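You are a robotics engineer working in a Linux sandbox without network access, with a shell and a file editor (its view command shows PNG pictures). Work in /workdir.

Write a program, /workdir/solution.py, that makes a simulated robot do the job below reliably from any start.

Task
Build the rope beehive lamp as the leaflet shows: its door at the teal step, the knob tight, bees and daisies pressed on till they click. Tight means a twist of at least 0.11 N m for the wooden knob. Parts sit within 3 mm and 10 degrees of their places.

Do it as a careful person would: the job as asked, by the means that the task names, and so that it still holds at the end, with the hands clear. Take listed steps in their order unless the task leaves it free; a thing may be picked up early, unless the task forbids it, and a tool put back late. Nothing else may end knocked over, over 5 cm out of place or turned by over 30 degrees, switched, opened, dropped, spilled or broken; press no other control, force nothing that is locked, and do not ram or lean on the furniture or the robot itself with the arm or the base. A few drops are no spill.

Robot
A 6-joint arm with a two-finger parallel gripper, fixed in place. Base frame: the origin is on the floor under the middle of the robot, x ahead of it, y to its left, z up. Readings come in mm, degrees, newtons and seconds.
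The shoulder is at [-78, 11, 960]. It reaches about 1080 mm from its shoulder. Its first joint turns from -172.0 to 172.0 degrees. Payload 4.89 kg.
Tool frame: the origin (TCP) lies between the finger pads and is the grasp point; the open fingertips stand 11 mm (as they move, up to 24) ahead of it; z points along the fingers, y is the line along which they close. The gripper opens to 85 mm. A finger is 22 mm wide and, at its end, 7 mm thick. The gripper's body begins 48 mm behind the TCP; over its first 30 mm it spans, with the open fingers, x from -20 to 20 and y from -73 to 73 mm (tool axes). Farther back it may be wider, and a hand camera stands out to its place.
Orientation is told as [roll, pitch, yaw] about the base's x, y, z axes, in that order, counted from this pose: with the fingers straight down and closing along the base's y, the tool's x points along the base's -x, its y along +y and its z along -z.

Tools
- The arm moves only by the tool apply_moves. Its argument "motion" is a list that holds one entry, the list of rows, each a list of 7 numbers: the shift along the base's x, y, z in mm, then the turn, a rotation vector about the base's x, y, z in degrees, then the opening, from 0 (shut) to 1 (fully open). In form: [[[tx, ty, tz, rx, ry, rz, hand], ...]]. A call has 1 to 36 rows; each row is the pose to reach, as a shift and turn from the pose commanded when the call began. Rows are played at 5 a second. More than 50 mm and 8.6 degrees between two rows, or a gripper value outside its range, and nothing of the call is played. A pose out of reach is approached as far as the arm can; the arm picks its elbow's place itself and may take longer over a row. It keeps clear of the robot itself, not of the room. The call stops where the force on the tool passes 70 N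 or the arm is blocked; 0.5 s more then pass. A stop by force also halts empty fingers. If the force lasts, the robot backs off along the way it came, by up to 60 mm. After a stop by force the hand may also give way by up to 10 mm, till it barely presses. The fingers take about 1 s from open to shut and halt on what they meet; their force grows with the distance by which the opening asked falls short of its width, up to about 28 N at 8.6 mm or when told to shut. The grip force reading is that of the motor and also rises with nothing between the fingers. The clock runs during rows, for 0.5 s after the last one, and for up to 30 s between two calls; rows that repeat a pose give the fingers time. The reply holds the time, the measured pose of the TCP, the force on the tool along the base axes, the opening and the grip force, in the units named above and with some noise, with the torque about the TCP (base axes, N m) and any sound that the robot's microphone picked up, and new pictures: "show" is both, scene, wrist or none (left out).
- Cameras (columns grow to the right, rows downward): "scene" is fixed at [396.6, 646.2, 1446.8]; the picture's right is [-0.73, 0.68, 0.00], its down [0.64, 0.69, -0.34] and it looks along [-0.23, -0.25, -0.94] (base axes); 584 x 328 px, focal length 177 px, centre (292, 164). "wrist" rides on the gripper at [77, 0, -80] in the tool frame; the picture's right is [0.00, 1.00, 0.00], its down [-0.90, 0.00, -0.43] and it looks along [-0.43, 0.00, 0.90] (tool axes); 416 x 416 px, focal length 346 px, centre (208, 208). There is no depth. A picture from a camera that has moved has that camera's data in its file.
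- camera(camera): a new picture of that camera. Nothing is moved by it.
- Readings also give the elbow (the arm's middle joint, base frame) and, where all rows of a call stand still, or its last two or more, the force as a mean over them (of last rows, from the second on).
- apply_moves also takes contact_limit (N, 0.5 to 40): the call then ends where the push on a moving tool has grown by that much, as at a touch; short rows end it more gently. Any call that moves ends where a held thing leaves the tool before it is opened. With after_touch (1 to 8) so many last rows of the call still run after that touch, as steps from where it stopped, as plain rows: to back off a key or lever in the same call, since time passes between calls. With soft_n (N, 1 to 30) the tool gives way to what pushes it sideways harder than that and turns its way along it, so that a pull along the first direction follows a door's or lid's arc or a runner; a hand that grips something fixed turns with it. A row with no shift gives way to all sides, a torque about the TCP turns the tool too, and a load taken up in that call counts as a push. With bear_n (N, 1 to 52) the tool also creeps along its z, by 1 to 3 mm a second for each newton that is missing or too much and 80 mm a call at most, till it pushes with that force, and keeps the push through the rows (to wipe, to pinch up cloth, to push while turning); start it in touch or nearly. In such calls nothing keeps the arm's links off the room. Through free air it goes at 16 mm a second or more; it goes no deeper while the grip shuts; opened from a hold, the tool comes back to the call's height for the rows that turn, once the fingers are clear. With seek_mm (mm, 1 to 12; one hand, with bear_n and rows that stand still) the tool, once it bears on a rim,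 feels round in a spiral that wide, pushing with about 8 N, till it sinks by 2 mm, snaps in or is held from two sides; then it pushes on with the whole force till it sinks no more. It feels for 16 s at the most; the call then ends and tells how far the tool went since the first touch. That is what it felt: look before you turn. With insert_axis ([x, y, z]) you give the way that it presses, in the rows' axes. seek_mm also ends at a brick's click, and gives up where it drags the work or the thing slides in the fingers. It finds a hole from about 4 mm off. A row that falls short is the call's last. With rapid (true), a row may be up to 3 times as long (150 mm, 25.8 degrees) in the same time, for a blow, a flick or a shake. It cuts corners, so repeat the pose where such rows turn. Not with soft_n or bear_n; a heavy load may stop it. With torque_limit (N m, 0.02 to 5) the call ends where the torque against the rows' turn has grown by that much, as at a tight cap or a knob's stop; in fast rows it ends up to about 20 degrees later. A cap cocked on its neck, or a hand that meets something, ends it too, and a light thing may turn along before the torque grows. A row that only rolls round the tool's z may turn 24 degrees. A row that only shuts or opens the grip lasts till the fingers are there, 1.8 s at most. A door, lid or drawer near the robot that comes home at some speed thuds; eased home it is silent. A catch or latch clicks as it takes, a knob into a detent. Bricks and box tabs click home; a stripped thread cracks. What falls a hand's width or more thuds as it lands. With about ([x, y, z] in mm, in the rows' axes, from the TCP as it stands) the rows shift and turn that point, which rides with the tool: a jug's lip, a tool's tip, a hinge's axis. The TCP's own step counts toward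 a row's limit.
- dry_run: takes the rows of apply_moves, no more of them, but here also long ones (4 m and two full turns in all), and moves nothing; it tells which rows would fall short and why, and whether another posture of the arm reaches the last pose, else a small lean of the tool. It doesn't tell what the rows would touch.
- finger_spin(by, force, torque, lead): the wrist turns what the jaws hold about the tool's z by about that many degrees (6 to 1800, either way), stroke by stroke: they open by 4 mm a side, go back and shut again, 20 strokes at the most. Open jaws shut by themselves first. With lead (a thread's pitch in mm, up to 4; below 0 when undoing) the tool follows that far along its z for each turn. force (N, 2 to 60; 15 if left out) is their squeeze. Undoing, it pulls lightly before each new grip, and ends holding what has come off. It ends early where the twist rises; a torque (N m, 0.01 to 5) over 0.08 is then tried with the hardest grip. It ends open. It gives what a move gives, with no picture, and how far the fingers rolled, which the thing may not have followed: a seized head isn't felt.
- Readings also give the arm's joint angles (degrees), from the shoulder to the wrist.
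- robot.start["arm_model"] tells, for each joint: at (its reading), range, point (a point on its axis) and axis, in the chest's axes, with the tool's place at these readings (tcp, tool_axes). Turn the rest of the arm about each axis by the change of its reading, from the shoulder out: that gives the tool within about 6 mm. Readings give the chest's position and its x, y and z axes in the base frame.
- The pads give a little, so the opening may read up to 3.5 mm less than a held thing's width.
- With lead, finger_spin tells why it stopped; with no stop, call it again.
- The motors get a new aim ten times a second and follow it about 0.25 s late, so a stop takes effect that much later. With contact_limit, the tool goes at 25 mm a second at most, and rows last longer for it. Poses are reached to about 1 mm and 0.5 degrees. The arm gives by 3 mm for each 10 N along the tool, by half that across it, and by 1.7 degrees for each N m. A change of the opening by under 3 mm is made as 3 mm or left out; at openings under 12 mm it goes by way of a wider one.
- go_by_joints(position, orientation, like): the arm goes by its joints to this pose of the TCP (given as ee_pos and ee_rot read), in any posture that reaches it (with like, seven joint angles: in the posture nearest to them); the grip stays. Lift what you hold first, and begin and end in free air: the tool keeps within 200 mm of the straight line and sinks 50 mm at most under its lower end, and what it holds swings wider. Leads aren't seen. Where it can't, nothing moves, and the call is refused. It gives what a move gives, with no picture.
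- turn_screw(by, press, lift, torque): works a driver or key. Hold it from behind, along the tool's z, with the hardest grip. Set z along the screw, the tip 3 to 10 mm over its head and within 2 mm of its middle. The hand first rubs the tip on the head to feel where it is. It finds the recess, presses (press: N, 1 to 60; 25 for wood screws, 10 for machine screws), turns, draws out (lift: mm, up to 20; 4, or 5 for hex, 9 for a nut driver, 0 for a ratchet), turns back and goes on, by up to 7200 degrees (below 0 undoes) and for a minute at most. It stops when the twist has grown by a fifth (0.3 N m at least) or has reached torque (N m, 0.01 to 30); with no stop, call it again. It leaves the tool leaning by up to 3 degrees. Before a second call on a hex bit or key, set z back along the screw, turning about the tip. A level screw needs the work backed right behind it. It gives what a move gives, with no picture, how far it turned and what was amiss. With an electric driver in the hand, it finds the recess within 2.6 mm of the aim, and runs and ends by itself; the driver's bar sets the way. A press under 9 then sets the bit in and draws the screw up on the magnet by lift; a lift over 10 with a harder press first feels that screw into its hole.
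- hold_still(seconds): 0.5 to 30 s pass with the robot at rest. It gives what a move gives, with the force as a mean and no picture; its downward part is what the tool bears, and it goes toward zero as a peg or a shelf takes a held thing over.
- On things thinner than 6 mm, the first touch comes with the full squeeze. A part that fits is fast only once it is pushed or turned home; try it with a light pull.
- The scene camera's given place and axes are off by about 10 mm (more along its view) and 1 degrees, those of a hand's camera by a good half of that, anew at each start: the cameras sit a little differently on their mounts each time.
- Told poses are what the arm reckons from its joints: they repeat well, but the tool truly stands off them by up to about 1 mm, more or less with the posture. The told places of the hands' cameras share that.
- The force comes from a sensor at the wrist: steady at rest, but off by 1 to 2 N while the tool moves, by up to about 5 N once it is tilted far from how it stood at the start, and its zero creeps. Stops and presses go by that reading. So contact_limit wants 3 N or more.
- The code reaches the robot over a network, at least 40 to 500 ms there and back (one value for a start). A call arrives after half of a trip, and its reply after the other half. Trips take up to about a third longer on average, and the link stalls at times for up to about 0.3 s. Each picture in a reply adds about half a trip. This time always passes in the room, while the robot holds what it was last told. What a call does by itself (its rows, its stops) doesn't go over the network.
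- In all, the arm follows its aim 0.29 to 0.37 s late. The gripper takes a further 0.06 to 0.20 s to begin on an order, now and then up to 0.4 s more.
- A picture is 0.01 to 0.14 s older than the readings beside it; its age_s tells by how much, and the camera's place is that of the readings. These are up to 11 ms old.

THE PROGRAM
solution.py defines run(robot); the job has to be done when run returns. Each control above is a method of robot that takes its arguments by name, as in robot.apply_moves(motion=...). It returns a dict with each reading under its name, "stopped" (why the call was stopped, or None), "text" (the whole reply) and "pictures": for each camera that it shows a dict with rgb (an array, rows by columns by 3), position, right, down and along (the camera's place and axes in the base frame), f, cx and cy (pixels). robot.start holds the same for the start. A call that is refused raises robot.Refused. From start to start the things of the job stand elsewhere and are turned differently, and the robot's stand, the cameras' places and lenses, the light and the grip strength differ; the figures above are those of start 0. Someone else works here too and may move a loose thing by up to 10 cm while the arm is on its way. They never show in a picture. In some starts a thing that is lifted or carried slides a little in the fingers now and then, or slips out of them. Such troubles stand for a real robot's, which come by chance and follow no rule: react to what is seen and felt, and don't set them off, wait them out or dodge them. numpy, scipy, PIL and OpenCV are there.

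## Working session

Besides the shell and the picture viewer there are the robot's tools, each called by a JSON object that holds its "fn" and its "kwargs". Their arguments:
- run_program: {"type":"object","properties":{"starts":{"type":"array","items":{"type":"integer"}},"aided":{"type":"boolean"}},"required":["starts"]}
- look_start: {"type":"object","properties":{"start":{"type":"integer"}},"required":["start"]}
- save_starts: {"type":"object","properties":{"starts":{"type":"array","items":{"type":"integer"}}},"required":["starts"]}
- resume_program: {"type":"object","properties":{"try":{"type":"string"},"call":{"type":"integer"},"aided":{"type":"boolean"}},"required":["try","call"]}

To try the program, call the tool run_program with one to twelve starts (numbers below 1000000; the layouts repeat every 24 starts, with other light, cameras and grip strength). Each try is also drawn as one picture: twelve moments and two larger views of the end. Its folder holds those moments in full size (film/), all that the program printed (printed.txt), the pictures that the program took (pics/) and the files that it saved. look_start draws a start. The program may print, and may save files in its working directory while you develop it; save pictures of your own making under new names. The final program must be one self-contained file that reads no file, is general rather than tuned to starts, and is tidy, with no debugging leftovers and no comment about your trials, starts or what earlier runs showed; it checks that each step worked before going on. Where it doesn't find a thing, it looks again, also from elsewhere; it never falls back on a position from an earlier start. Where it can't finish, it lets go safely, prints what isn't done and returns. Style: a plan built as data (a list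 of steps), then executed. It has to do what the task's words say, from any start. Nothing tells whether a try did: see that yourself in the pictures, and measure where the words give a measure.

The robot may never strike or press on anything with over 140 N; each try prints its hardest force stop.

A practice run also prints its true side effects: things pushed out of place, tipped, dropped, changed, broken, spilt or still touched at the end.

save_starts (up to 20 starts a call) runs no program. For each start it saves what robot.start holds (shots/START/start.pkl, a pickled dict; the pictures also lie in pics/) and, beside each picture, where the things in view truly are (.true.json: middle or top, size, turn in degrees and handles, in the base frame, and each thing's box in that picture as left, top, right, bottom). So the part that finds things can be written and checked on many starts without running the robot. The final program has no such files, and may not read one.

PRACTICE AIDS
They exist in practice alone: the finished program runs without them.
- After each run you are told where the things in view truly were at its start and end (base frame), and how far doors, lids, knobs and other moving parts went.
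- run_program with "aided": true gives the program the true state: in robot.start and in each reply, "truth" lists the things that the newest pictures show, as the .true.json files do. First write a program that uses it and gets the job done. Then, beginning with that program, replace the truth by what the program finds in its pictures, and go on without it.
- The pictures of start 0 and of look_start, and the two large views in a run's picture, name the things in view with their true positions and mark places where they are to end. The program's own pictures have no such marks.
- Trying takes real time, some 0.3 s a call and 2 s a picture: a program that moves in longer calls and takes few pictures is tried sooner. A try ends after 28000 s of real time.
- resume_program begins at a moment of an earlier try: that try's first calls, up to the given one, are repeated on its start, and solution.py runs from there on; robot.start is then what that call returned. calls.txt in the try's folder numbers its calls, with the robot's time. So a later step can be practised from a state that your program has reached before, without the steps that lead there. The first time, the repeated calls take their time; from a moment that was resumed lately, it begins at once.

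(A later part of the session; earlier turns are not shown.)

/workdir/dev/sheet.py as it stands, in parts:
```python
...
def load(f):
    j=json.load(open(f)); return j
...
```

{"fn": "run_program", "kwargs": {"starts": [3012,3013,3014,3015,3016,3017,3018,3019,3020,3021,3022,3023], "aided": false}}

```text
start 3012: the program ran to its end; ended at 1000 s after 404 calls; force stops 0; side effects: none; picture: runs/052_start3012/film.png
truly, at the start (base frame, mm): wood slice base middle [398.0, 610.0, 815.0], turned -45.0 degrees; battery tea light middle [263.0, 459.0, 756.0], turned 88.0 degrees; battery tea light middle [298.0, 398.0, 756.0], turned -17.0 degrees; door rope coil middle [53.0, 765.0, 748.0], turned 26.0 degrees; door rope coil middle [533.0, 205.0, 748.0], turned 49.0 degrees; wide rope coil middle [260.0, 959.0, 748.0], turned 122.0 degrees; broad rope coil middle [759.0, 511.0, 748.0], turned -155.0 degrees; middle rope coil middle [281.0, 760.0, 748.0], turned -10.0 degrees; narrow rope coil middle [587.0, 467.0, 748.0], turned -26.0 degrees; top rope coil middle [155.0, 654.0, 748.0], turned 96.0 degrees; wooden knob middle [614.0, 366.0, 753.0], turned -124.0 degrees; resin bee middle [332.0, 474.0, 747.0], turned 47.0 degrees; resin bee middle [359.0, 412.0, 747.0], turned 55.0 degrees; resin bee middle [487.0, 375.0, 747.0], turned -153.0 degrees; wooden daisy middle [184.0, 544.0, 747.0], turned -25.0 degrees; wooden daisy middle [441.0, 431.0, 747.0], turned 2.0 degrees
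truly, at the end (base frame, mm): wood slice base middle [398.0, 610.0, 815.0], turned -45.0 degrees; battery tea light middle [377.0, 589.0, 783.0], turned -18.0 degrees; door rope coil middle [399.0, 611.0, 780.0], turned -45.0 degrees; door rope coil middle [399.0, 611.0, 795.0], turned -45.0 degrees; wide rope coil middle [398.0, 610.0, 811.0], turned 135.0 degrees; broad rope coil middle [398.0, 610.0, 826.0], turned -45.0 degrees; middle rope coil middle [398.0, 611.0, 842.0], turned 135.0 degrees; narrow rope coil middle [398.0, 610.0, 857.0], turned -45.0 degrees; top rope coil middle [398.0, 610.0, 873.0], turned 135.0 degrees; wooden knob middle [398.0, 610.0, 895.0], turned -100.0 degrees; resin bee middle [328.0, 663.0, 809.0], turned -45.0 degrees; resin bee middle [484.0, 602.0, 849.0], turned -45.0 degrees; resin bee middle [450.0, 541.0, 824.0], turned -45.0 degrees; wooden daisy middle [311.0, 600.0, 780.0], turned -45.0 degrees; wooden daisy middle [387.0, 524.0, 780.0], turned -9.0 degrees
narrow coil (layer 6): the part slipped out of the fingers
The lamp is built.

start 3013: the program ran to its end; ended at 914 s after 406 calls; force stops 0; side effects: none; picture: runs/052_start3013/film.png
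truly, at the start (base frame, mm): wood slice base middle [396.0, 672.0, 815.0], turned -45.0 degrees; battery tea light middle [223.0, 548.0, 756.0], turned -145.0 degrees; door rope coil middle [58.0, 795.0, 748.0], turned -34.0 degrees; door rope coil middle [560.0, 342.0, 748.0], turned 80.0 degrees; wide rope coil middle [183.0, 968.0, 748.0], turned 98.0 degrees; broad rope coil middle [771.0, 564.0, 748.0], turned 89.0 degrees; middle rope coil middle [303.0, 847.0, 748.0], turned -15.0 degrees; narrow rope coil middle [549.0, 581.0, 748.0], turned -57.0 degrees; top rope coil middle [225.0, 760.0, 748.0], turned -57.0 degrees; wooden knob middle [457.0, 527.0, 753.0], turned -118.0 degrees; resin bee middle [276.0, 504.0, 747.0], turned -146.0 degrees; resin bee middle [395.0, 466.0, 747.0], turned 46.0 degrees; resin bee middle [348.0, 480.0, 747.0], turned -132.0 degrees; wooden daisy middle [145.0, 629.0, 747.0], turned -89.0 degrees; wooden daisy middle [454.0, 453.0, 747.0], turned -44.0 degrees
truly, at the end (base frame, mm): wood slice base middle [395.0, 672.0, 815.0], turned -46.0 degrees; battery tea light middle [374.0, 651.0, 783.0], turned 132.0 degrees; door rope coil middle [397.0, 673.0, 795.0], turned -46.0 degrees; door rope coil middle [397.0, 673.0, 780.0], turned -46.0 degrees; wide rope coil middle [395.0, 672.0, 811.0], turned 134.0 degrees; broad rope coil middle [396.0, 672.0, 826.0], turned 135.0 degrees; middle rope coil middle [395.0, 672.0, 842.0], turned 135.0 degrees; narrow rope coil middle [395.0, 672.0, 857.0], turned -46.0 degrees; top rope coil middle [396.0, 672.0, 873.0], turned -46.0 degrees; wooden knob middle [395.0, 672.0, 895.0], turned -115.0 degrees; resin bee middle [482.0, 664.0, 849.0], turned -46.0 degrees;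 resin bee middle [327.0, 725.0, 809.0], turned -46.0 degrees; resin bee middle [447.0, 602.0, 824.0], turned -45.0 degrees; wooden daisy middle [309.0, 663.0, 780.0], turned -118.0 degrees; wooden daisy middle [384.0, 586.0, 780.0], turned -46.0 degrees
front tea light: the tea light is not where it was
The lamp is built.

start 3014: the program ran to its end; ended at 1071 s after 405 calls; force stops 0; side effects: none; picture: runs/052_start3014/film.png
truly, at the start (base frame, mm): wood slice base middle [363.0, 646.0, 815.0], turned -45.0 degrees; battery tea light middle [260.0, 508.0, 756.0], turned -67.0 degrees; door rope coil middle [27.0, 756.0, 748.0], turned -47.0 degrees; door rope coil middle [487.0, 318.0, 748.0], turned 81.0 degrees; wide rope coil middle [221.0, 974.0, 748.0], turned -26.0 degrees; broad rope coil middle [687.0, 507.0, 748.0], turned 69.0 degrees; middle rope coil middle [267.0, 812.0, 748.0], turned -15.0 degrees; narrow rope coil middle [530.0, 556.0, 748.0], turned -120.0 degrees; top rope coil middle [152.0, 698.0, 748.0], turned 35.0 degrees; wooden knob middle [417.0, 469.0, 753.0], turned -32.0 degrees; resin bee middle [202.0, 590.0, 747.0], turned 79.0 degrees; resin bee middle [344.0, 362.0, 747.0], turned -42.0 degrees; wooden daisy middle [306.0, 447.0, 747.0], turned -6.0 degrees
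truly, at the end (base frame, mm): wood slice base middle [362.0, 646.0, 815.0], turned -45.0 degrees; battery tea light middle [341.0, 625.0, 783.0], turned 131.0 degrees; door rope coil middle [363.0, 647.0, 795.0], turned -46.0 degrees; door rope coil middle [363.0, 647.0, 780.0], turned -45.0 degrees; wide rope coil middle [362.0, 646.0, 811.0], turned 134.0 degrees; broad rope coil middle [362.0, 646.0, 826.0], turned 135.0 degrees; middle rope coil middle [362.0, 646.0, 842.0], turned 135.0 degrees; narrow rope coil middle [362.0, 646.0, 857.0], turned -46.0 degrees; top rope coil middle [362.0, 646.0, 873.0], turned 135.0 degrees; wooden knob middle [362.0, 646.0, 895.0], turned -25.0 degrees; resin bee middle [293.0, 699.0, 809.0], turned -45.0 degrees; resin bee middle [449.0, 638.0, 849.0], turned -45.0 degrees; resin bee middle [414.0, 576.0, 824.0], turned -45.0 degrees; wooden daisy middle [276.0, 636.0, 780.0], turned 61.0 degrees; wooden daisy middle [351.0, 560.0, 780.0], turned 26.0 degrees
bee on the short stem: the bee is not where it was
The lamp is built.

start 3015: the program ran to its end; ended at 928 s after 417 calls; force stops 0; side effects: none; picture: runs/052_start3015/film.png
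truly, at the start (base frame, mm): wood slice base middle [713.0, 300.0, 815.0], turned -90.0 degrees; battery tea light middle [571.0, 41.0, 756.0], turned -179.0 degrees; battery tea light middle [500.0, 104.0, 756.0], turned 8.0 degrees; door rope coil middle [563.0, 604.0, 748.0], turned 86.0 degrees; door rope coil middle [633.0, -74.0, 748.0], turned -67.0 degrees; wide rope coil middle [770.0, 635.0, 748.0], turned 85.0 degrees; broad rope coil middle [812.0, -36.0, 748.0], turned -8.0 degrees; middle rope coil middle [755.0, 485.0, 748.0], turned 80.0 degrees; narrow rope coil middle [772.0, 92.0, 748.0], turned -74.0 degrees; top rope coil middle [534.0, 409.0, 748.0], turned 78.0 degrees; wooden knob middle [668.0, 76.0, 753.0], turned 95.0 degrees; resin bee middle [546.0, 260.0, 747.0], turned -114.0 degrees; resin bee middle [545.0, 163.0, 747.0], turned -160.0 degrees; resin bee middle [514.0, 30.0, 747.0], turned -120.0 degrees; wooden daisy middle [480.0, 266.0, 747.0], turned 30.0 degrees; wooden daisy middle [485.0, 173.0, 747.0], turned 115.0 degrees
truly, at the end (base frame, mm): wood slice base middle [713.0, 300.0, 815.0], turned -90.0 degrees; battery tea light middle [683.0, 300.0, 783.0], turned 166.0 degrees; door rope coil middle [714.0, 300.0, 795.0], turned -90.0 degrees; door rope coil middle [714.0, 300.0, 780.0], turned -90.0 degrees; wide rope coil middle [713.0, 300.0, 811.0], turned 91.0 degrees; broad rope coil middle [713.0, 300.0, 826.0], turned 90.0 degrees; middle rope coil middle [713.0, 300.0, 842.0], turned -90.0 degrees; narrow rope coil middle [713.0, 300.0, 857.0], turned -90.0 degrees; top rope coil middle [713.0, 300.0, 873.0], turned 90.0 degrees; wooden knob middle [713.0, 300.0, 895.0], turned 95.0 degrees; resin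 bee middle [701.0, 386.0, 809.0], turned -89.0 degrees; resin bee middle [701.0, 214.0, 824.0], turned -90.0 degrees; resin bee middle [769.0, 233.0, 849.0], turned -90.0 degrees; wooden daisy middle [644.0, 353.0, 780.0], turned -17.0 degrees; wooden daisy middle [644.0, 246.0, 780.0], turned 162.0 degrees
rear tea light: the tea light is not where it was
The lamp is built.

start 3016: the program ran to its end; ended at 809 s after 361 calls; force stops 0; side effects: none; picture: runs/052_start3016/film.png
truly, at the start (base frame, mm): wood slice base middle [631.0, 231.0, 815.0], turned 86.0 degrees; battery tea light middle [484.0, 450.0, 756.0], turned -162.0 degrees; battery tea light middle [497.0, 45.0, 756.0], turned 84.0 degrees; door rope coil middle [478.0, 584.0, 748.0], turned 71.0 degrees; door rope coil middle [496.0, -85.0, 748.0], turned -7.0 degrees; wide rope coil middle [665.0, 605.0, 748.0], turned -58.0 degrees; broad rope coil middle [759.0, -161.0, 748.0], turned 3.0 degrees; middle rope coil middle [706.0, 426.0, 748.0], turned -71.0 degrees; narrow rope coil middle [737.0, -33.0, 748.0], turned 180.0 degrees; top rope coil middle [589.0, 419.0, 748.0], turned -41.0 degrees; wooden knob middle [550.0, 51.0, 753.0], turned -10.0 degrees; resin bee middle [446.0, 273.0, 747.0], turned -129.0 degrees; resin bee middle [462.0, 207.0, 747.0], turned 124.0 degrees; resin bee middle [450.0, 115.0, 747.0], turned 94.0 degrees; wooden daisy middle [508.0, 393.0, 747.0], turned 85.0 degrees; wooden daisy middle [638.0, -72.0, 747.0], turned 109.0 degrees
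truly, at the end (base frame, mm): wood slice base middle [631.0, 231.0, 815.0], turned 86.0 degrees; door rope coil middle [629.0, 231.0, 795.0], turned 89.0 degrees; door rope coil middle [629.0, 231.0, 780.0], turned 86.0 degrees; wide rope coil middle [631.0, 231.0, 811.0], turned 86.0 degrees; broad rope coil middle [631.0, 231.0, 826.0], turned 85.0 degrees; middle rope coil middle [631.0, 231.0, 842.0], turned 85.0 degrees; narrow rope coil middle [631.0, 231.0, 857.0], turned -94.0 degrees; top rope coil middle [631.0, 231.0, 873.0], turned -94.0 degrees; wooden knob middle [631.0, 231.0, 895.0], turned -14.0 degrees; resin bee middle [650.0, 316.0, 824.0], turned 86.0 degrees; resin bee middle [580.0, 302.0, 849.0], turned 85.0 degrees; resin bee middle [636.0, 144.0, 809.0], turned 85.0 degrees; wooden daisy middle [695.0, 172.0, 780.0], turned -131.0 degrees
The lamp is built.

start 3017: the program ran to its end; ended at 926 s after 390 calls; force stops 0; side effects: none; picture: runs/052_start3017/film.png
truly, at the start (base frame, mm): wood slice base middle [327.0, 681.0, 815.0], turned -45.0 degrees; battery tea light middle [148.0, 652.0, 756.0], turned -19.0 degrees; battery tea light middle [175.0, 587.0, 756.0], turned -160.0 degrees; door rope coil middle [-2.0, 825.0, 748.0], turned -38.0 degrees; door rope coil middle [471.0, 344.0, 748.0], turned 24.0 degrees; wide rope coil middle [112.0, 940.0, 748.0], turned 49.0 degrees; broad rope coil middle [624.0, 459.0, 748.0], turned 57.0 degrees; middle rope coil middle [217.0, 837.0, 748.0], turned -14.0 degrees; narrow rope coil middle [467.0, 571.0, 748.0], turned -33.0 degrees; top rope coil middle [103.0, 733.0, 748.0], turned 76.0 degrees; wooden knob middle [370.0, 412.0, 753.0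], turned 26.0 degrees; resin bee middle [244.0, 449.0, 747.0], turned 83.0 degrees; resin bee middle [285.0, 485.0, 747.0], turned 78.0 degrees; wooden daisy middle [41.0, 678.0, 747.0], turned -129.0 degrees; wooden daisy middle [204.0, 529.0, 747.0], turned 71.0 degrees; green t-shirt middle [796.0, 40.0, 769.0], its own corners (two of the hem, then the upper outer ends) [[828.0, 2.0, 742.0], [685.0, 47.0, 749.0], [756.0, 91.0, 747.0], [834.0, 70.0, 741.0]], the middle of its top edge [730.0, 154.0, 744.0], 22% lying open
truly, at the end (base frame, mm): wood slice base middle [327.0, 681.0, 815.0], turned -45.0 degrees; battery tea light middle [306.0, 659.0, 783.0], turned -33.0 degrees; door rope coil middle [328.0, 682.0, 795.0], turned -45.0 degrees; door rope coil middle [328.0, 682.0, 780.0], turned -45.0 degrees; wide rope coil middle [327.0, 681.0, 811.0], turned 135.0 degrees; broad rope coil middle [327.0, 681.0, 826.0], turned 135.0 degrees; middle rope coil middle [327.0, 682.0, 842.0], turned 135.0 degrees; narrow rope coil middle [327.0, 681.0, 857.0], turned -46.0 degrees; top rope coil middle [327.0, 681.0, 873.0], turned 135.0 degrees; wooden knob middle [327.0, 681.0, 895.0], turned 41.0 degrees; resin bee middle [414.0, 673.0, 849.0], turned -46.0 degrees; resin bee middle [379.0, 611.0, 824.0], turned -46.0 degrees; resin bee middle [258.0, 734.0, 809.0], turned -41.0 degrees; wooden daisy middle [316.0, 595.0, 780.0], turned -117.0 degrees; wooden daisy middle [241.0, 671.0, 780.0], turned -10.0 degrees
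The lamp is built.

start 3018: the program ran to its end; ended at 809 s after 357 calls; force stops 0; side effects: none; picture: runs/052_start3018/film.png
truly, at the start (base frame, mm): wood slice base middle [715.0, 232.0, 815.0], turned -89.0 degrees; battery tea light middle [578.0, 463.0, 756.0], turned -155.0 degrees; battery tea light middle [553.0, 235.0, 756.0], turned 49.0 degrees; door rope coil middle [523.0, 573.0, 748.0], turned 4.0 degrees; door rope coil middle [528.0, -65.0, 748.0], turned -174.0 degrees; wide rope coil middle [743.0, 605.0, 748.0], turned 8.0 degrees; broad rope coil middle [918.0, -68.0, 748.0], turned 53.0 degrees; middle rope coil middle [761.0, 435.0, 748.0], turned -61.0 degrees; narrow rope coil middle [767.0, 64.0, 748.0], turned -93.0 degrees; top rope coil middle [543.0, 336.0, 748.0], turned 164.0 degrees; wooden knob middle [569.0, 136.0, 753.0], turned 34.0 degrees; resin bee middle [498.0, 208.0, 747.0], turned 28.0 degrees; resin bee middle [542.0, 53.0, 747.0], turned 35.0 degrees; resin bee middle [600.0, 33.0, 747.0], turned -12.0 degrees; wooden daisy middle [501.0, 425.0, 747.0], turned -141.0 degrees; wooden daisy middle [667.0, -61.0, 747.0], turned -4.0 degrees
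truly, at the end (base frame, mm): wood slice base middle [714.0, 233.0, 815.0], turned -89.0 degrees; battery tea light middle [685.0, 232.0, 783.0], turned -154.0 degrees; door rope coil middle [716.0, 232.0, 795.0], turned -89.0 degrees; door rope coil middle [716.0, 233.0, 780.0], turned -89.0 degrees; wide rope coil middle [715.0, 233.0, 811.0], turned 91.0 degrees; broad rope coil middle [715.0, 233.0, 826.0], turned 91.0 degrees; middle rope coil middle [715.0, 233.0, 842.0], turned 91.0 degrees; narrow rope coil middle [715.0, 233.0, 857.0], turned -89.0 degrees; top rope coil middle [714.0, 232.0, 873.0], turned 91.0 degrees; wooden knob middle [714.0, 233.0, 895.0], turned 53.0 degrees; resin bee middle [701.0, 319.0, 809.0], turned -89.0 degrees; resin bee middle [704.0, 146.0, 824.0], turned -89.0 degrees; resin bee middle [771.0, 167.0, 849.0], turned -88.0 degrees; wooden daisy middle [645.0, 285.0, 780.0], turned 162.0 degrees; wooden daisy middle [647.0, 178.0, 780.0], turned 55.0 degrees
The lamp is built.

start 3019: the program ran to its end; ended at 771 s after 356 calls; force stops 0; side effects: none; picture: runs/052_start3019/film.png
truly, at the start (base frame, mm): wood slice base middle [713.0, 250.0, 815.0], turned -90.0 degrees; battery tea light middle [560.0, 290.0, 756.0], turned 136.0 degrees; battery tea light middle [616.0, 404.0, 756.0], turned 102.0 degrees; door rope coil middle [539.0, 579.0, 748.0], turned -94.0 degrees; door rope coil middle [633.0, -117.0, 748.0], turned -154.0 degrees; wide rope coil middle [719.0, 616.0, 748.0], turned -126.0 degrees; broad rope coil middle [819.0, -85.0, 748.0], turned -93.0 degrees; middle rope coil middle [726.0, 428.0, 748.0], turned -84.0 degrees; narrow rope coil middle [733.0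, 68.0, 748.0], turned -100.0 degrees; top rope coil middle [546.0, 436.0, 748.0], turned -74.0 degrees; wooden knob middle [604.0, 92.0, 753.0], turned -92.0 degrees; resin bee middle [533.0, 207.0, 747.0], turned -127.0 degrees; resin bee middle [516.0, 155.0, 747.0], turned -5.0 degrees; resin bee middle [538.0, 76.0, 747.0], turned 39.0 degrees; wooden daisy middle [493.0, 353.0, 747.0], turned 123.0 degrees; wooden daisy middle [636.0, 5.0, 747.0], turned -83.0 degrees
truly, at the end (base frame, mm): wood slice base middle [713.0, 250.0, 815.0], turned -90.0 degrees; battery tea light middle [683.0, 250.0, 783.0], turned 103.0 degrees; door rope coil middle [715.0, 250.0, 795.0], turned -89.0 degrees; door rope coil middle [715.0, 250.0, 780.0], turned -89.0 degrees; wide rope coil middle [714.0, 249.0, 811.0], turned -90.0 degrees; broad rope coil middle [713.0, 250.0, 826.0], turned -90.0 degrees; middle rope coil middle [713.0, 250.0, 842.0], turned 89.0 degrees; narrow rope coil middle [713.0, 250.0, 857.0], turned -90.0 degrees; top rope coil middle [713.0, 250.0, 873.0], turned -90.0 degrees; wooden knob middle [713.0, 250.0, 895.0], turned -90.0 degrees; resin bee middle [701.0, 164.0, 824.0], turned -90.0 degrees; resin bee middle [702.0, 336.0, 809.0], turned -90.0 degrees; resin bee middle [769.0, 183.0, 849.0], turned -90.0 degrees; wooden daisy middle [645.0, 304.0, 780.0], turned 53.0 degrees; wooden daisy middle [644.0, 197.0, 780.0], turned -53.0 degrees
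The lamp is built.

start 3020: the program ran to its end; ended at 924 s after 388 calls; force stops 0; side effects: none; picture: runs/052_start3020/film.png
truly, at the start (base frame, mm): wood slice base middle [327.0, 681.0, 815.0], turned -45.0 degrees; battery tea light middle [208.0, 596.0, 756.0], turned 88.0 degrees; battery tea light middle [103.0, 588.0, 756.0], turned 81.0 degrees; door rope coil middle [24.0, 824.0, 748.0], turned 135.0 degrees; door rope coil middle [445.0, 295.0, 748.0], turned 68.0 degrees; wide rope coil middle [119.0, 961.0, 748.0], turned -115.0 degrees; broad rope coil middle [610.0, 429.0, 748.0], turned 150.0 degrees; middle rope coil middle [232.0, 847.0, 748.0], turned -15.0 degrees; narrow rope coil middle [426.0, 531.0, 748.0], turned -31.0 degrees; top rope coil middle [106.0, 690.0, 748.0], turned 37.0 degrees; wooden knob middle [529.0, 603.0, 753.0], turned -57.0 degrees; resin bee middle [274.0, 528.0, 747.0], turned 25.0 degrees; resin bee middle [325.0, 438.0, 747.0], turned 90.0 degrees; resin bee middle [344.0, 362.0, 747.0], turned -111.0 degrees; wooden daisy middle [156.0, 551.0, 747.0], turned -60.0 degrees; wooden daisy middle [227.0, 463.0, 747.0], turned 53.0 degrees
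truly, at the end (base frame, mm): wood slice base middle [329.0, 682.0, 815.0], turned -46.0 degrees; battery tea light middle [308.0, 662.0, 783.0], turned 50.0 degrees; door rope coil middle [330.0, 683.0, 780.0], turned -45.0 degrees; door rope coil middle [330.0, 683.0, 795.0], turned -46.0 degrees; wide rope coil middle [329.0, 682.0, 811.0], turned -45.0 degrees; broad rope coil middle [329.0, 682.0, 826.0], turned 134.0 degrees; middle rope coil middle [329.0, 682.0, 842.0], turned 133.0 degrees; narrow rope coil middle [329.0, 682.0, 857.0], turned -46.0 degrees; top rope coil middle [329.0, 682.0, 873.0], turned 134.0 degrees; wooden knob middle [329.0, 682.0, 895.0], turned -92.0 degrees; resin bee middle [261.0, 736.0, 809.0], turned -46.0 degrees; resin bee middle [415.0, 672.0, 849.0], turned -47.0 degrees; resin bee middle [380.0, 611.0, 824.0], turned -47.0 degrees; wooden daisy middle [242.0, 673.0, 780.0], turned -83.0 degrees; wooden daisy middle [316.0, 596.0, 780.0], turned 135.0 degrees
wide coil (layer 3): the part slipped out of the fingers
The lamp is built.

start 3021: the program ran to its end; ended at 1001 s after 411 calls; force stops 0; side effects: none; picture: runs/052_start3021/film.png
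truly, at the start (base frame, mm): wood slice base middle [663.0, 250.0, 815.0], turned -90.0 degrees; battery tea light middle [432.0, 380.0, 756.0], turned -164.0 degrees; battery tea light middle [515.0, 473.0, 756.0], turned -26.0 degrees; door rope coil middle [497.0, 593.0, 748.0], turned 111.0 degrees; door rope coil middle [523.0, -51.0, 748.0], turned -111.0 degrees; wide rope coil middle [665.0, 584.0, 748.0], turned -92.0 degrees; broad rope coil middle [744.0, -78.0, 748.0], turned 34.0 degrees; middle rope coil middle [713.0, 435.0, 748.0], turned -60.0 degrees; narrow rope coil middle [695.0, 78.0, 748.0], turned -99.0 degrees; top rope coil middle [589.0, 453.0, 748.0], turned -118.0 degrees; wooden knob middle [577.0, 80.0, 753.0], turned 4.0 degrees; resin bee middle [505.0, 252.0, 747.0], turned -175.0 degrees; resin bee middle [458.0, 179.0, 747.0], turned -48.0 degrees; resin bee middle [515.0, 147.0, 747.0], turned 148.0 degrees; wooden daisy middle [493.0, 410.0, 747.0], turned 102.0 degrees; wooden daisy middle [503.0, 332.0, 747.0], turned -27.0 degrees
truly, at the end (base frame, mm): wood slice base middle [652.0, 279.0, 815.0], turned -90.0 degrees; battery tea light middle [622.0, 279.0, 783.0], turned -42.0 degrees; door rope coil middle [653.0, 279.0, 795.0], turned -90.0 degrees; door rope coil middle [653.0, 278.0, 780.0], turned -90.0 degrees; wide rope coil middle [651.0, 279.0, 811.0], turned 90.0 degrees; broad rope coil middle [652.0, 279.0, 826.0], turned 89.0 degrees; middle rope coil middle [652.0, 278.0, 842.0], turned 90.0 degrees; narrow rope coil middle [652.0, 279.0, 857.0], turned -90.0 degrees; top rope coil middle [652.0, 279.0, 873.0], turned -90.0 degrees; wooden knob middle [652.0, 279.0, 895.0], turned -1.0 degrees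; resin bee middle [708.0, 212.0, 849.0], turned -89.0 degrees; resin bee middle [639.0, 365.0, 809.0], turned -90.0 degrees; resin bee middle [640.0, 193.0, 824.0], turned -89.0 degrees; wooden daisy middle [583.0, 225.0, 780.0], turned 163.0 degrees; wooden daisy middle [583.0, 332.0, 780.0], turned -90.0 degrees
The lamp is built.

start 3022: the program ran to its end; ended at 968 s after 408 calls; force stops 0; side effects: none; picture: runs/052_start3022/film.png
truly, at the start (base frame, mm): wood slice base middle [327.0, 681.0, 815.0], turned -45.0 degrees; battery tea light middle [191.0, 589.0, 756.0], turned -44.0 degrees; battery tea light middle [137.0, 638.0, 756.0], turned -83.0 degrees; door rope coil middle [2.0, 815.0, 748.0], turned -39.0 degrees; door rope coil middle [455.0, 316.0, 748.0], turned -119.0 degrees; wide rope coil middle [99.0, 974.0, 748.0], turned -178.0 degrees; broad rope coil middle [715.0, 538.0, 748.0], turned 178.0 degrees; middle rope coil middle [234.0, 846.0, 748.0], turned -56.0 degrees; narrow rope coil middle [460.0, 558.0, 748.0], turned -33.0 degrees; top rope coil middle [147.0, 762.0, 748.0], turned -70.0 degrees; wooden knob middle [418.0, 453.0, 753.0], turned 41.0 degrees; resin bee middle [181.0, 527.0, 747.0], turned 22.0 degrees; resin bee middle [238.0, 557.0, 747.0], turned 168.0 degrees; resin bee middle [295.0, 472.0, 747.0], turned 56.0 degrees; wooden daisy middle [75.0, 690.0, 747.0], turned 26.0 degrees; wooden daisy middle [606.0, 461.0, 747.0], turned -162.0 degrees
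truly, at the end (base frame, mm): wood slice base middle [328.0, 680.0, 815.0], turned -45.0 degrees; battery tea light middle [307.0, 659.0, 783.0], turned -98.0 degrees; door rope coil middle [329.0, 681.0, 795.0], turned -45.0 degrees; door rope coil middle [329.0, 681.0, 780.0], turned -45.0 degrees; wide rope coil middle [328.0, 680.0, 811.0], turned -46.0 degrees; broad rope coil middle [328.0, 680.0, 826.0], turned 135.0 degrees; middle rope coil middle [328.0, 680.0, 842.0], turned 135.0 degrees; narrow rope coil middle [328.0, 680.0, 857.0], turned -45.0 degrees; top rope coil middle [328.0, 680.0, 873.0], turned -46.0 degrees; wooden knob middle [328.0, 680.0, 895.0], turned 51.0 degrees; resin bee middle [258.0, 733.0, 809.0], turned -46.0 degrees; resin bee middle [380.0, 611.0, 824.0], turned -44.0 degrees; resin bee middle [414.0, 672.0, 849.0], turned -45.0 degrees; wooden daisy middle [241.0, 670.0, 780.0], turned -40.0 degrees; wooden daisy middle [317.0, 594.0, 780.0], turned -118.0 degrees
The lamp is built.

start 3023: the program ran to its end; ended at 1011 s after 414 calls; force stops 0; side effects: none; picture: runs/052_start3023/film.png
truly, at the start (base frame, mm): wood slice base middle [663.0, 350.0, 815.0], turned -90.0 degrees; battery tea light middle [469.0, 388.0, 756.0], turned -35.0 degrees; battery tea light middle [487.0, 549.0, 756.0], turned -85.0 degrees; door rope coil middle [494.0, 674.0, 748.0], turned 92.0 degrees; door rope coil middle [551.0, -5.0, 748.0], turned -123.0 degrees; wide rope coil middle [652.0, 688.0, 748.0], turned -103.0 degrees; broad rope coil middle [744.0, 21.0, 748.0], turned -84.0 degrees; middle rope coil middle [713.0, 535.0, 748.0], turned -60.0 degrees; narrow rope coil middle [681.0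, 167.0, 748.0], turned -86.0 degrees; top rope coil middle [558.0, 514.0, 748.0], turned 94.0 degrees; wooden knob middle [603.0, 183.0, 753.0], turned -21.0 degrees; resin bee middle [506.0, 297.0, 747.0], turned 123.0 degrees; resin bee middle [482.0, 145.0, 747.0], turned -167.0 degrees; resin bee middle [491.0, 197.0, 747.0], turned 25.0 degrees; wooden daisy middle [449.0, 490.0, 747.0], turned -14.0 degrees; wooden daisy middle [597.0, 125.0, 747.0], turned -106.0 degrees
truly, at the end (base frame, mm): wood slice base middle [663.0, 350.0, 815.0], turned -90.0 degrees; battery tea light middle [634.0, 351.0, 783.0], turned -101.0 degrees; door rope coil middle [665.0, 350.0, 795.0], turned -95.0 degrees; door rope coil middle [664.0, 351.0, 780.0], turned -89.0 degrees; wide rope coil middle [663.0, 351.0, 811.0], turned 89.0 degrees; broad rope coil middle [663.0, 351.0, 826.0], turned -89.0 degrees; middle rope coil middle [663.0, 351.0, 842.0], turned 90.0 degrees; narrow rope coil middle [663.0, 350.0, 857.0], turned -90.0 degrees; top rope coil middle [663.0, 351.0, 873.0], turned 90.0 degrees; wooden knob middle [663.0, 350.0, 895.0], turned -18.0 degrees; resin bee middle [719.0, 284.0, 849.0], turned -91.0 degrees; resin bee middle [651.0, 264.0, 824.0], turned -90.0 degrees; resin bee middle [651.0, 437.0, 809.0], turned -90.0 degrees; wooden daisy middle [595.0, 404.0, 780.0], turned -55.0 degrees; wooden daisy middle [594.0, 297.0, 780.0], turned -54.0 degrees
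bee on the middle stem: the bee is not where it was
The lamp is built.
```

```bash
cd /workdir && cmp solution.py dev/final_v25.py && echo same && wc -l solution.py && python3 -m py_compile solution.py && echo compiles && sed -n 1,60p dev/sheet.py && ls | head -30
```

```text
same
1762 solution.py
compiles
"""Contact sheet: for each try, the hand camera's picture of the base with lights and daisies, seats marked."""
import sys, glob, json, re
import numpy as np, cv2
def load(f):
    j=json.load(open(f)); return j
def proj(j,p):
    d=np.array(p)-j['position']; z=d@np.array(j['along'])
    return np.array([j['cx']+j['f']*d@np.array(j['right'])/z, j['cy']+j['f']*d@np.array(j['down'])/z])
tiles=[]
for spec in sys.argv[2:]:
    s,x,y,yaw=spec.split(','); x,y,yaw=float(x),float(y),np.radians(float(yaw))
    d=sorted(glob.glob(f'runs/*_start{s}'))[-1]
    R=np.array([[np.cos(yaw),-np.sin(yaw)],[np.sin(yaw),np.cos(yaw)]])
    w=lambda a,b,z:[*(R@[a,b]+[x,y]),772+z]
    best=None
    for f in sorted(glob.glob(d+'/pics/*_wrist.json')):
        j=load(f); n=int(re.findall(r'(\d+)_wrist',f)[0])
        if n<30: continue
        px=[proj(j,w(0,sy,20)) for sy in (30,-30)]
        if not all((p>25).all() and (p<390).all() for p in px): continue
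        img=cv2.imread(f.replace('.json','.png'))
        sc=[]
        for sy in (30,-30):
            ring=[proj(j,w(10*np.cos(a),sy+10*np.sin(a),14.5)) for a in np.arange(0,6.28,.5)]
            c=np.array([img[int(p[1]),int(p[0])] for p in ring],float)
            sc.append(np.mean(c[:,0]/(c[:,2]+1)*(c[:,0]>110)))
        score=min(sc)-0.0003*(j['position'][2]-950)+0.0003*n
        if best is None or score>best[0]: best=(score,f,j,img,n)
    _,f,j,img,n=best
    c=proj(j,w(0,0,15)); r=int(j['f']*75/np.linalg.norm(np.array(w(0,0,15))-j['position']))
    k=320/(2*r); M=np.array([[k,0,160-k*c[0]],[0,k,160-k*c[1]]])
    t=cv2.warpAffine(img,M,(320,320),flags=cv2.INTER_CUBIC)
    cv2.putText(t,f'{s} call {n}',(4,16),0,.55,(0,0,255),2); tiles.append(t)
while len(tiles)%4: tiles.append(tiles[0]*0)
cv2.imwrite(sys.argv[1],np.vstack([np.hstack(tiles[i:i+4]) for i in range(0,len(tiles),4)]))
__pycache__
build.sh
dev
m.png
m0.png
pics
runs
shots
solution.py
src
src_v1
src_v2
start0
tl.py
```

```bash
cd /workdir && cat dev/basetrack.py | head -60; python3 dev/basetrack.py 052_start3021 663,250,-90 652,279,-90
```

```text
import sys,json,re; sys.path.insert(0,'/workdir/dev')
from lib import *
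d=rundir(sys.argv[1]); poses=[flat((float(x),float(y),772),float(a)) for x,y,a in (s.split(',') for s in sys.argv[2:])]
for f in sorted(glob.glob(d+'/pics/*_wrist.json')):
    j=json.load(open(f)); j['rgb']=cv2.imread(f.replace('.json','.png'))[:,:,::-1]
    v=View(j); 
    if v.sees(v.project(carry(poses[0],circle(104)))).mean()<.5: continue
    fr,sh=max((fit(v,BASE_OUTLINES[:2],p,(20,20,5,1,1,10),(20,12,8,5,3,2)) for p in poses),key=lambda r:r[1])
    if sh>.35: print(f[-14:-11],'%.0f %.0f %.0f sh%.2f camz %.0f'%(fr[0,3],fr[1,3],yaw_of(fr),sh,j['position'][2]),end=' | ')
000 660 246 -91 sh0.86 camz 1128 | 005 663 246 -90 sh0.98 camz 1101 | 008 662 246 -90 sh0.88 camz 1075 | 010 663 247 -90 sh0.88 camz 1076 | 013 651 275 -90 sh0.95 camz 1001 | 015 648 281 -90 sh0.99 camz 1066 | 018 655 278 -90 sh0.95 camz 1001 | 020 656 278 -90 sh0.98 camz 1065 | 027 652 275 -90 sh0.99 camz 1102 | 029 651 274 -90 sh0.88 camz 1076 | 032 652 275 -90 sh0.88 camz 1075 | 034 651 275 -90 sh0.95 camz 1001 | 037 648 280 -90 sh0.98 camz 1065 | 040 656 277 -90 sh0.94 camz 1000 | 042 656 278 -90 sh1.00 camz 1065 | 045 654 277 -90 sh0.83 camz 963 | 048 649 279 -90 sh0.84 camz 963 | 053 652 274 -90 sh0.96 camz 1121 | 060 651 276 -90 sh1.00 camz 1120 | 063 649 273 -88 sh0.74 camz 1121 | 068 651 273 -90 sh0.84 camz 1121 | 081 654 280 -85 sh0.51 camz 883 | 087 654 280 -85 sh0.66 camz 911 | 103 650 278 -90 sh0.74 camz 883 | 109 650 277 -90 sh0.77 camz 908 | 111 655 275 -90 sh0.99 camz 1121 | 114 650 274 -90 sh0.87 camz 1121 | 139 650 274 -90 sh0.64 camz 1120 | 162 650 268 -88 sh0.50 camz 1120 | 175 654 277 -90 sh0.52 camz 1012 | 181 654 277 -90 sh0.89 camz 1013 | 197 654 276 -90 sh0.51 camz 1012 | 200 654 277 -90 sh0.55 camz 1009 | 207 654 277 -90 sh0.94 camz 1009 | 223 654 276 -90 sh0.50 camz 1012 | 229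 654 277 -90 sh0.82 camz 1012 | 244 654 277 -90 sh0.58 camz 1010 | 250 654 277 -90 sh0.81 camz 1010 | 254 649 275 -90 sh0.98 camz 1121 | 272 653 274 -90 sh0.83 camz 1121 | 283 650 274 -90 sh0.80 camz 1121 | 293 654 277 -90 sh0.66 camz 1011 | 299 654 276 -90 sh0.81 camz 1011 | 301 655 268 -87 sh0.58 camz 1121 | 313 654 277 -90 sh0.69 camz 1015 | 320 654 277 -90 sh0.81 camz 1014 | 324 649 274 -91 sh0.92 camz 1121 | 333 650 276 -90 sh0.75 camz 1004 | 339 650 276 -90 sh0.92 camz 1004 | 341 654 275 -71 sh0.46 camz 1120 | 343 649 276 -90 sh0.97 camz 1120 | 352 650 276 -90 sh0.80 camz 1011 | 391 653 276 -90 sh0.94 camz 1030 | 393 655 275 -90 sh0.79 camz 1120 | 396 650 275 -90 sh0.84 camz 1120 | 405 650 282 -92 sh0.58 camz 928 | 414 650 282 -92 sh0.54 camz 934 | 416 655 275 -90 sh0.62 camz 1120 | 418 649 275 -90 sh0.67 camz 1121 | 428 654 276 -91 sh0.56 camz 943 | 436 654 276 -91 sh0.52 camz 950 | 438 655 275 -90 sh0.77 camz 1120 | 440 650 275 -90 sh0.65 camz 1121 | 450 654 277 -90 sh0.56 camz 968 | 460 654 277 -90 sh0.61 camz 972 | 
```

```bash
cd /workdir && python3 dev/sheet.py /tmp/lightsA.png 3000,434,717,-45 3001,399,681,-45 3002,663,250,-90 3003,713,250,-90 3004,663,250,-90 3005,707,284,-95 3006,712,300,-89 3007,712,251,-91 3008,713,300,-90 3009,398,610,-45 3010,706,380,-90 3011,328,610,-45 && python3 dev/sheet.py /tmp/lightsB.png 3012,398,610,-45 3013,395,672,-46 3014,362,646,-45 3015,713,300,-90 3016,631,231,86 3017,327,681,-45 3018,714,233,-89 3019,713,250,-90 3020,329,682,-46 3021,652,279,-90 3022,328,680,-45 3023,663,350,-90; ls -la /tmp/lights?.png; sed -n 1,20p runs/052_start3021/calls.txt | cut -c1-200; cat runs/052_start3021/printed.txt
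```

```text
-rw-r--r-- 1 agent agent 1916620 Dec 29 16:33 /tmp/lightsA.png
-rw-r--r-- 1 agent agent 1967661 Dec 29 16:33 /tmp/lightsB.png
1 1.4 s apply_moves
2 3.0 s apply_moves
3 3.2 s camera
4 7.4 s apply_moves
5 7.7 s camera
6 10.1 s apply_moves
7 10.3 s camera
8 12.8 s apply_moves
9 13.1 s camera
10 16.4 s apply_moves
11 16.6 s camera
12 20.0 s apply_moves
13 20.3 s camera
14 25.6 s apply_moves
15 25.9 s camera
16 29.3 s apply_moves
17 29.6 s camera
18 31.4 s apply_moves
19 33.0 s apply_moves
20 33.2 s camera
The lamp is built.
```

View /tmp/lightsA.png

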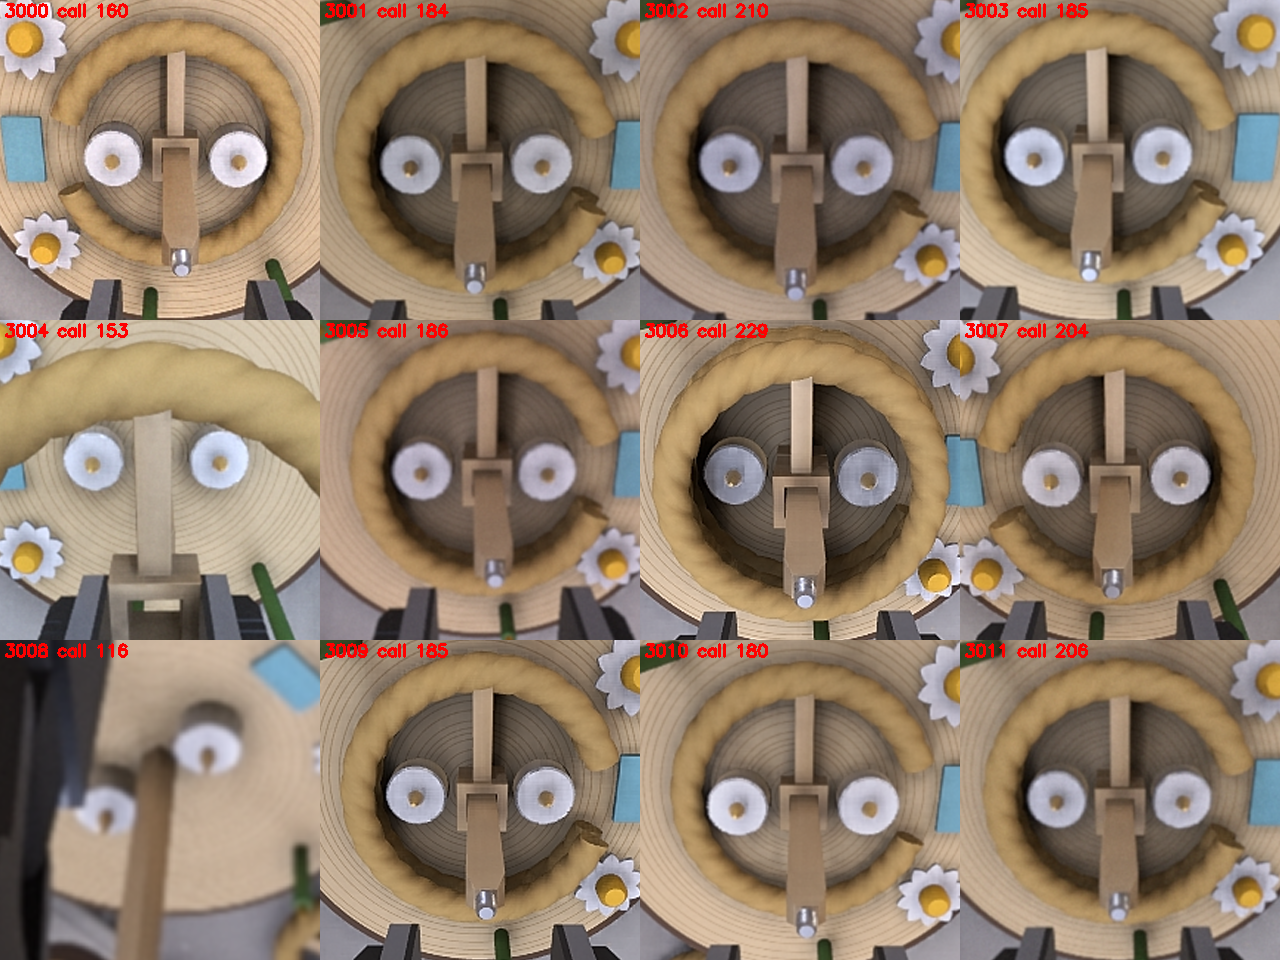

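View /tmp/lightsB.png

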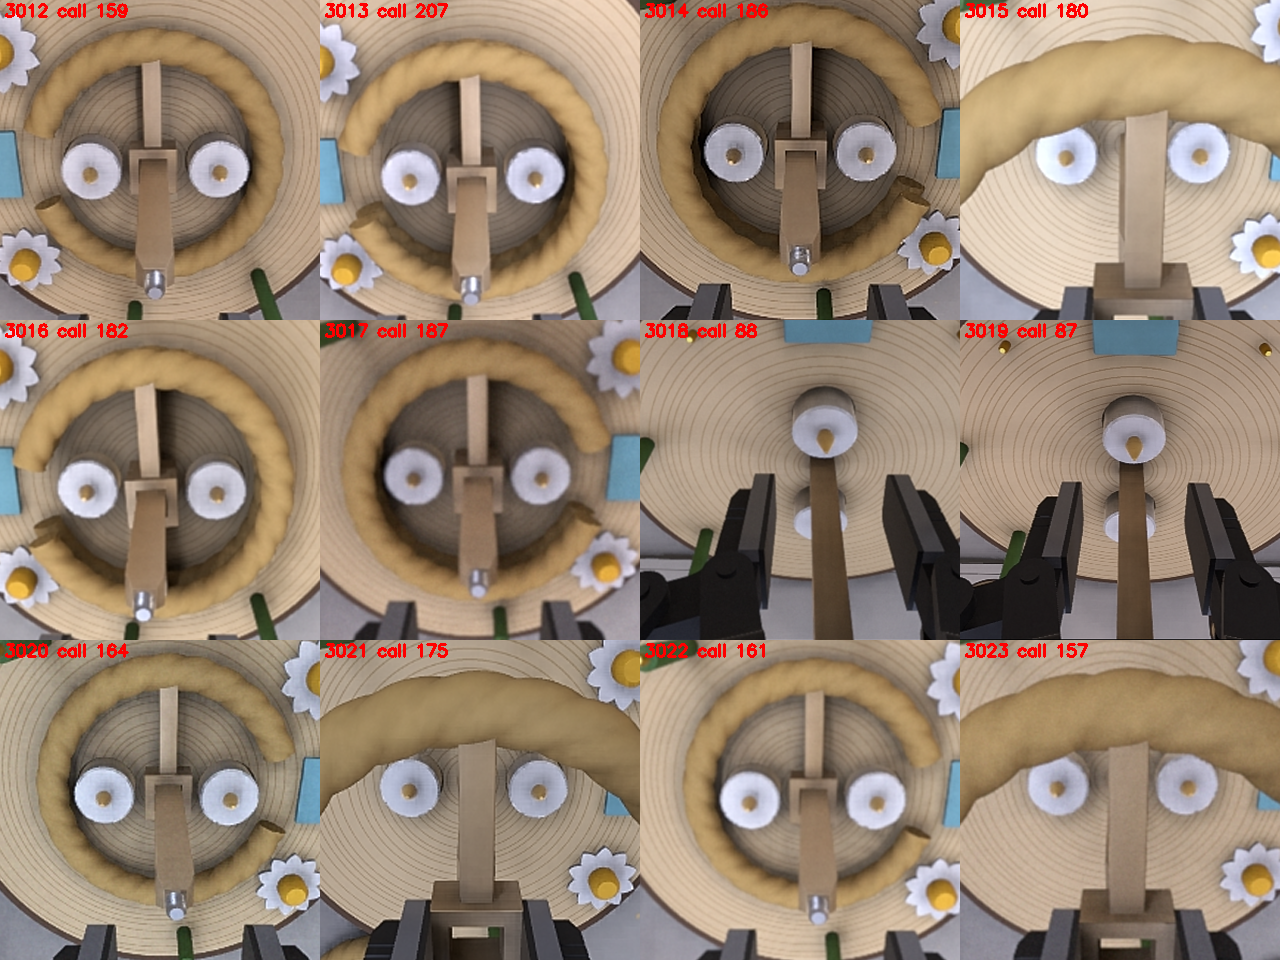

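```bash
cd /workdir && ls runs/052_start3021 && python3 - <<'E'
import json,glob,numpy as np
for f in sorted(glob.glob('runs/052_start3021/pics/0[01]*_wrist.json')):
    j=json.load(open(f))
    p=np.array(j['position']); r=np.array(j['right']); d=np.array(j['down']); a=np.array(j['along'])
    # tool axes from camera axes
    y=r; x=-0.90*d-0.43*a; z=-0.43*d+0.90*a
    x/=np.linalg.norm(x); z/=np.linalg.norm(z)
    tcp=p-77*x+80*z
    print(f[-14:-11],'cam',p.round(),'tcp',tcp.round(),'toolz',z.round(2),'tips',(tcp+11*z).round())
E
grep -n "POST\b\|POST_\|STUD\|TABLE\|CRUISE\|SAFE" solution.py | head -30; grep -n "def survey" -A45 solution.py | head -110
```

```text
calls.txt
film
film.png
pics
printed.txt
solution.py
000 cam [ 398.  417. 1128.] tcp [ 474.  417. 1048.] toolz [-0.  0. -1.] tips [ 474.  417. 1037.]
005 cam [ 514.  197. 1101.] tcp [ 585.  228. 1021.] toolz [-0.  0. -1.] tips [ 585.  228. 1010.]
008 cam [ 456.  259. 1075.] tcp [527. 288. 995.] toolz [-0.  0. -1.] tips [527. 288. 984.]
010 cam [ 524.   92. 1076.] tcp [595. 121. 996.] toolz [-0.  0. -1.] tips [595. 121. 985.]
013 cam [ 423.  372. 1001.] tcp [513. 325. 956.] toolz [ 0.33 -0.17 -0.93] tips [517. 323. 945.]
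015 cam [ 643.  340. 1066.] tcp [659. 265. 985.] toolz [-0.  0. -1.] tips [659. 265. 974.]
018 cam [ 493.   62. 1001.] tcp [561. 136. 955.] toolz [ 0.25  0.27 -0.93] tips [564. 139. 945.]
22:POST_HEIGHT, STUD_HEIGHT = 107.0, 117.0
344:ON_TABLE = (20, 20, 0.01, 0.01, 0.01, 20)
347:def fit(view, outlines, start, slack=ON_TABLE, reaches=(8, 5, 3, 2)):
404:TABLE, SHADE, WHITE, BLACK = (1.0, 1.0, 1.0), (0.85, 0.85, 0.85), (1.35, 1.35, 1.35), (0.4, 0.38, 0.36)
463:                   (circle(20, 19.5, count=16), TABLE)),
465:                   (circle(23, 3, count=16), TABLE)),
471:                 (circle(1, 8, count=12) * (22, 15, 1), TABLE)),
957:        tops += [((0, 0, STUD_HEIGHT), 8.5)] if post else []
1428:        return STUD_HEIGHT - step.seat[2]
1436:    return max(0.0, STUD_HEIGHT + 3 - PALM_DEPTH - grasp_of(step.kind, 0, 0)[2, 3] - step.seat[2])
1678:        if step.kind.family == "coil" and top < POST_HEIGHT:
1679:            view.hide(carry(self.base, np.vstack([oblong(5, 5, z) for z in (top, POST_HEIGHT)])))
1087:    def survey_poses(self):
1088-        distance = apart(self.base[:3, 3], self.arm.shoulder)
1089-        for back, side in SURVEY:
1090-            heading = self.outward(self.base[:3, 3]) + np.degrees(side / distance)
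1091-            yield hand(self.arm.shoulder + (distance - back) * towards(heading), heading)
1092-
1093:    def survey(self, wanted):
1094-        """Looks over the table till all these kinds of parts are listed."""
1095-        self.open_up()
1096-        for tool in self.survey_poses():
1097-            self.travel(tool, SURVEY_HEIGHT)
1098-            self.scan()
1099-            listed = [part.kind for part in self.loose]
1100-            if all(listed.count(kind) >= wanted.count(kind) for kind in wanted):
1101-                return
1102-
1103-    def take_stock(self, wanted):
1104-        self.measure_base()
1105-        self.survey(wanted)
1106-        places = [*carry(self.base, circle(BASE_RADIUS)), *[part.frame[:3, 3] for part in self.loose]]
1107-        self.ground = ConvexHull(np.array(places)[:, :2]).equations
1108-
1109-    def unlisted(self, places, tried=()):
1110-        """Those places at which no listed part stands, and which have not been tried."""
1111-        for place in [part.frame[:3, 3] for part in self.loose] + list(tried):
1112-            places = places[apart(places, place) > 16]
1113-        return places
1114-
1115-    def examine(self, kind, place):
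1116-        """Looks from three sides for a part that lies anyhow near a place. Gives it, or None."""
1117-        past_lamp = 0.9 * (apart(place, self.base[:3, 3]) < 200) * towards(bearing(self.base[:3, 3] - place))
1118-        heading = bearing(towards(self.outward(place)) + past_lamp)
1119-        views = []
1120-        for turn in (0, 50, -50):
1121-            tool = self.viewpoint(place, heading + turn, 330 if self.past_base(place) < 70 else 420)
1122-            self.travel(tool, tool[2, 3] - self.table)
1123-            views.append(bleach_base(self.arm.look(), self.base))
1124-        part = FIGURES[kind].locate(views, self.unlisted(grid(place, 42, 3)))
1125-        points = carry(part.frame, FIGURES[kind].points)
1126-        on_base = apart(points, self.base[:3, 3]) < BASE_RADIUS - 12
1127-        sunk = (np.where(on_base, self.base[2, 3] - SOCKET_DEPTH, self.table) - points[:, 2]).max()
1128-        part.frame = raised(part.frame, max(sunk + 0.5, 0))
1129-        others = self.loose + [Part(step.kind, self.seat(step)) for step in self.done]
1130-        known = any(np.linalg.norm(middle_of(other) - middle_of(part)) < 11 for other in others)
1131-        borne = sunk < 6 and (sunk > -22 or gap(part.frame, self.base) < BASE_RADIUS)
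1132-        return part if part.merit > (0.45 if kind.family == "coil" else 0.62) and borne and not known else None
1133-
1134-    def hunt(self, kind, near):
1135-        """Looks for a part that is not on the list, first round a place and then all over the table."""
1136-        coil, tried = kind.family == "coil", []
1137-        self.open_up()
1138-        tools = [self.viewpoint(near, self.outward(near), 420), *self.survey_poses()]
```

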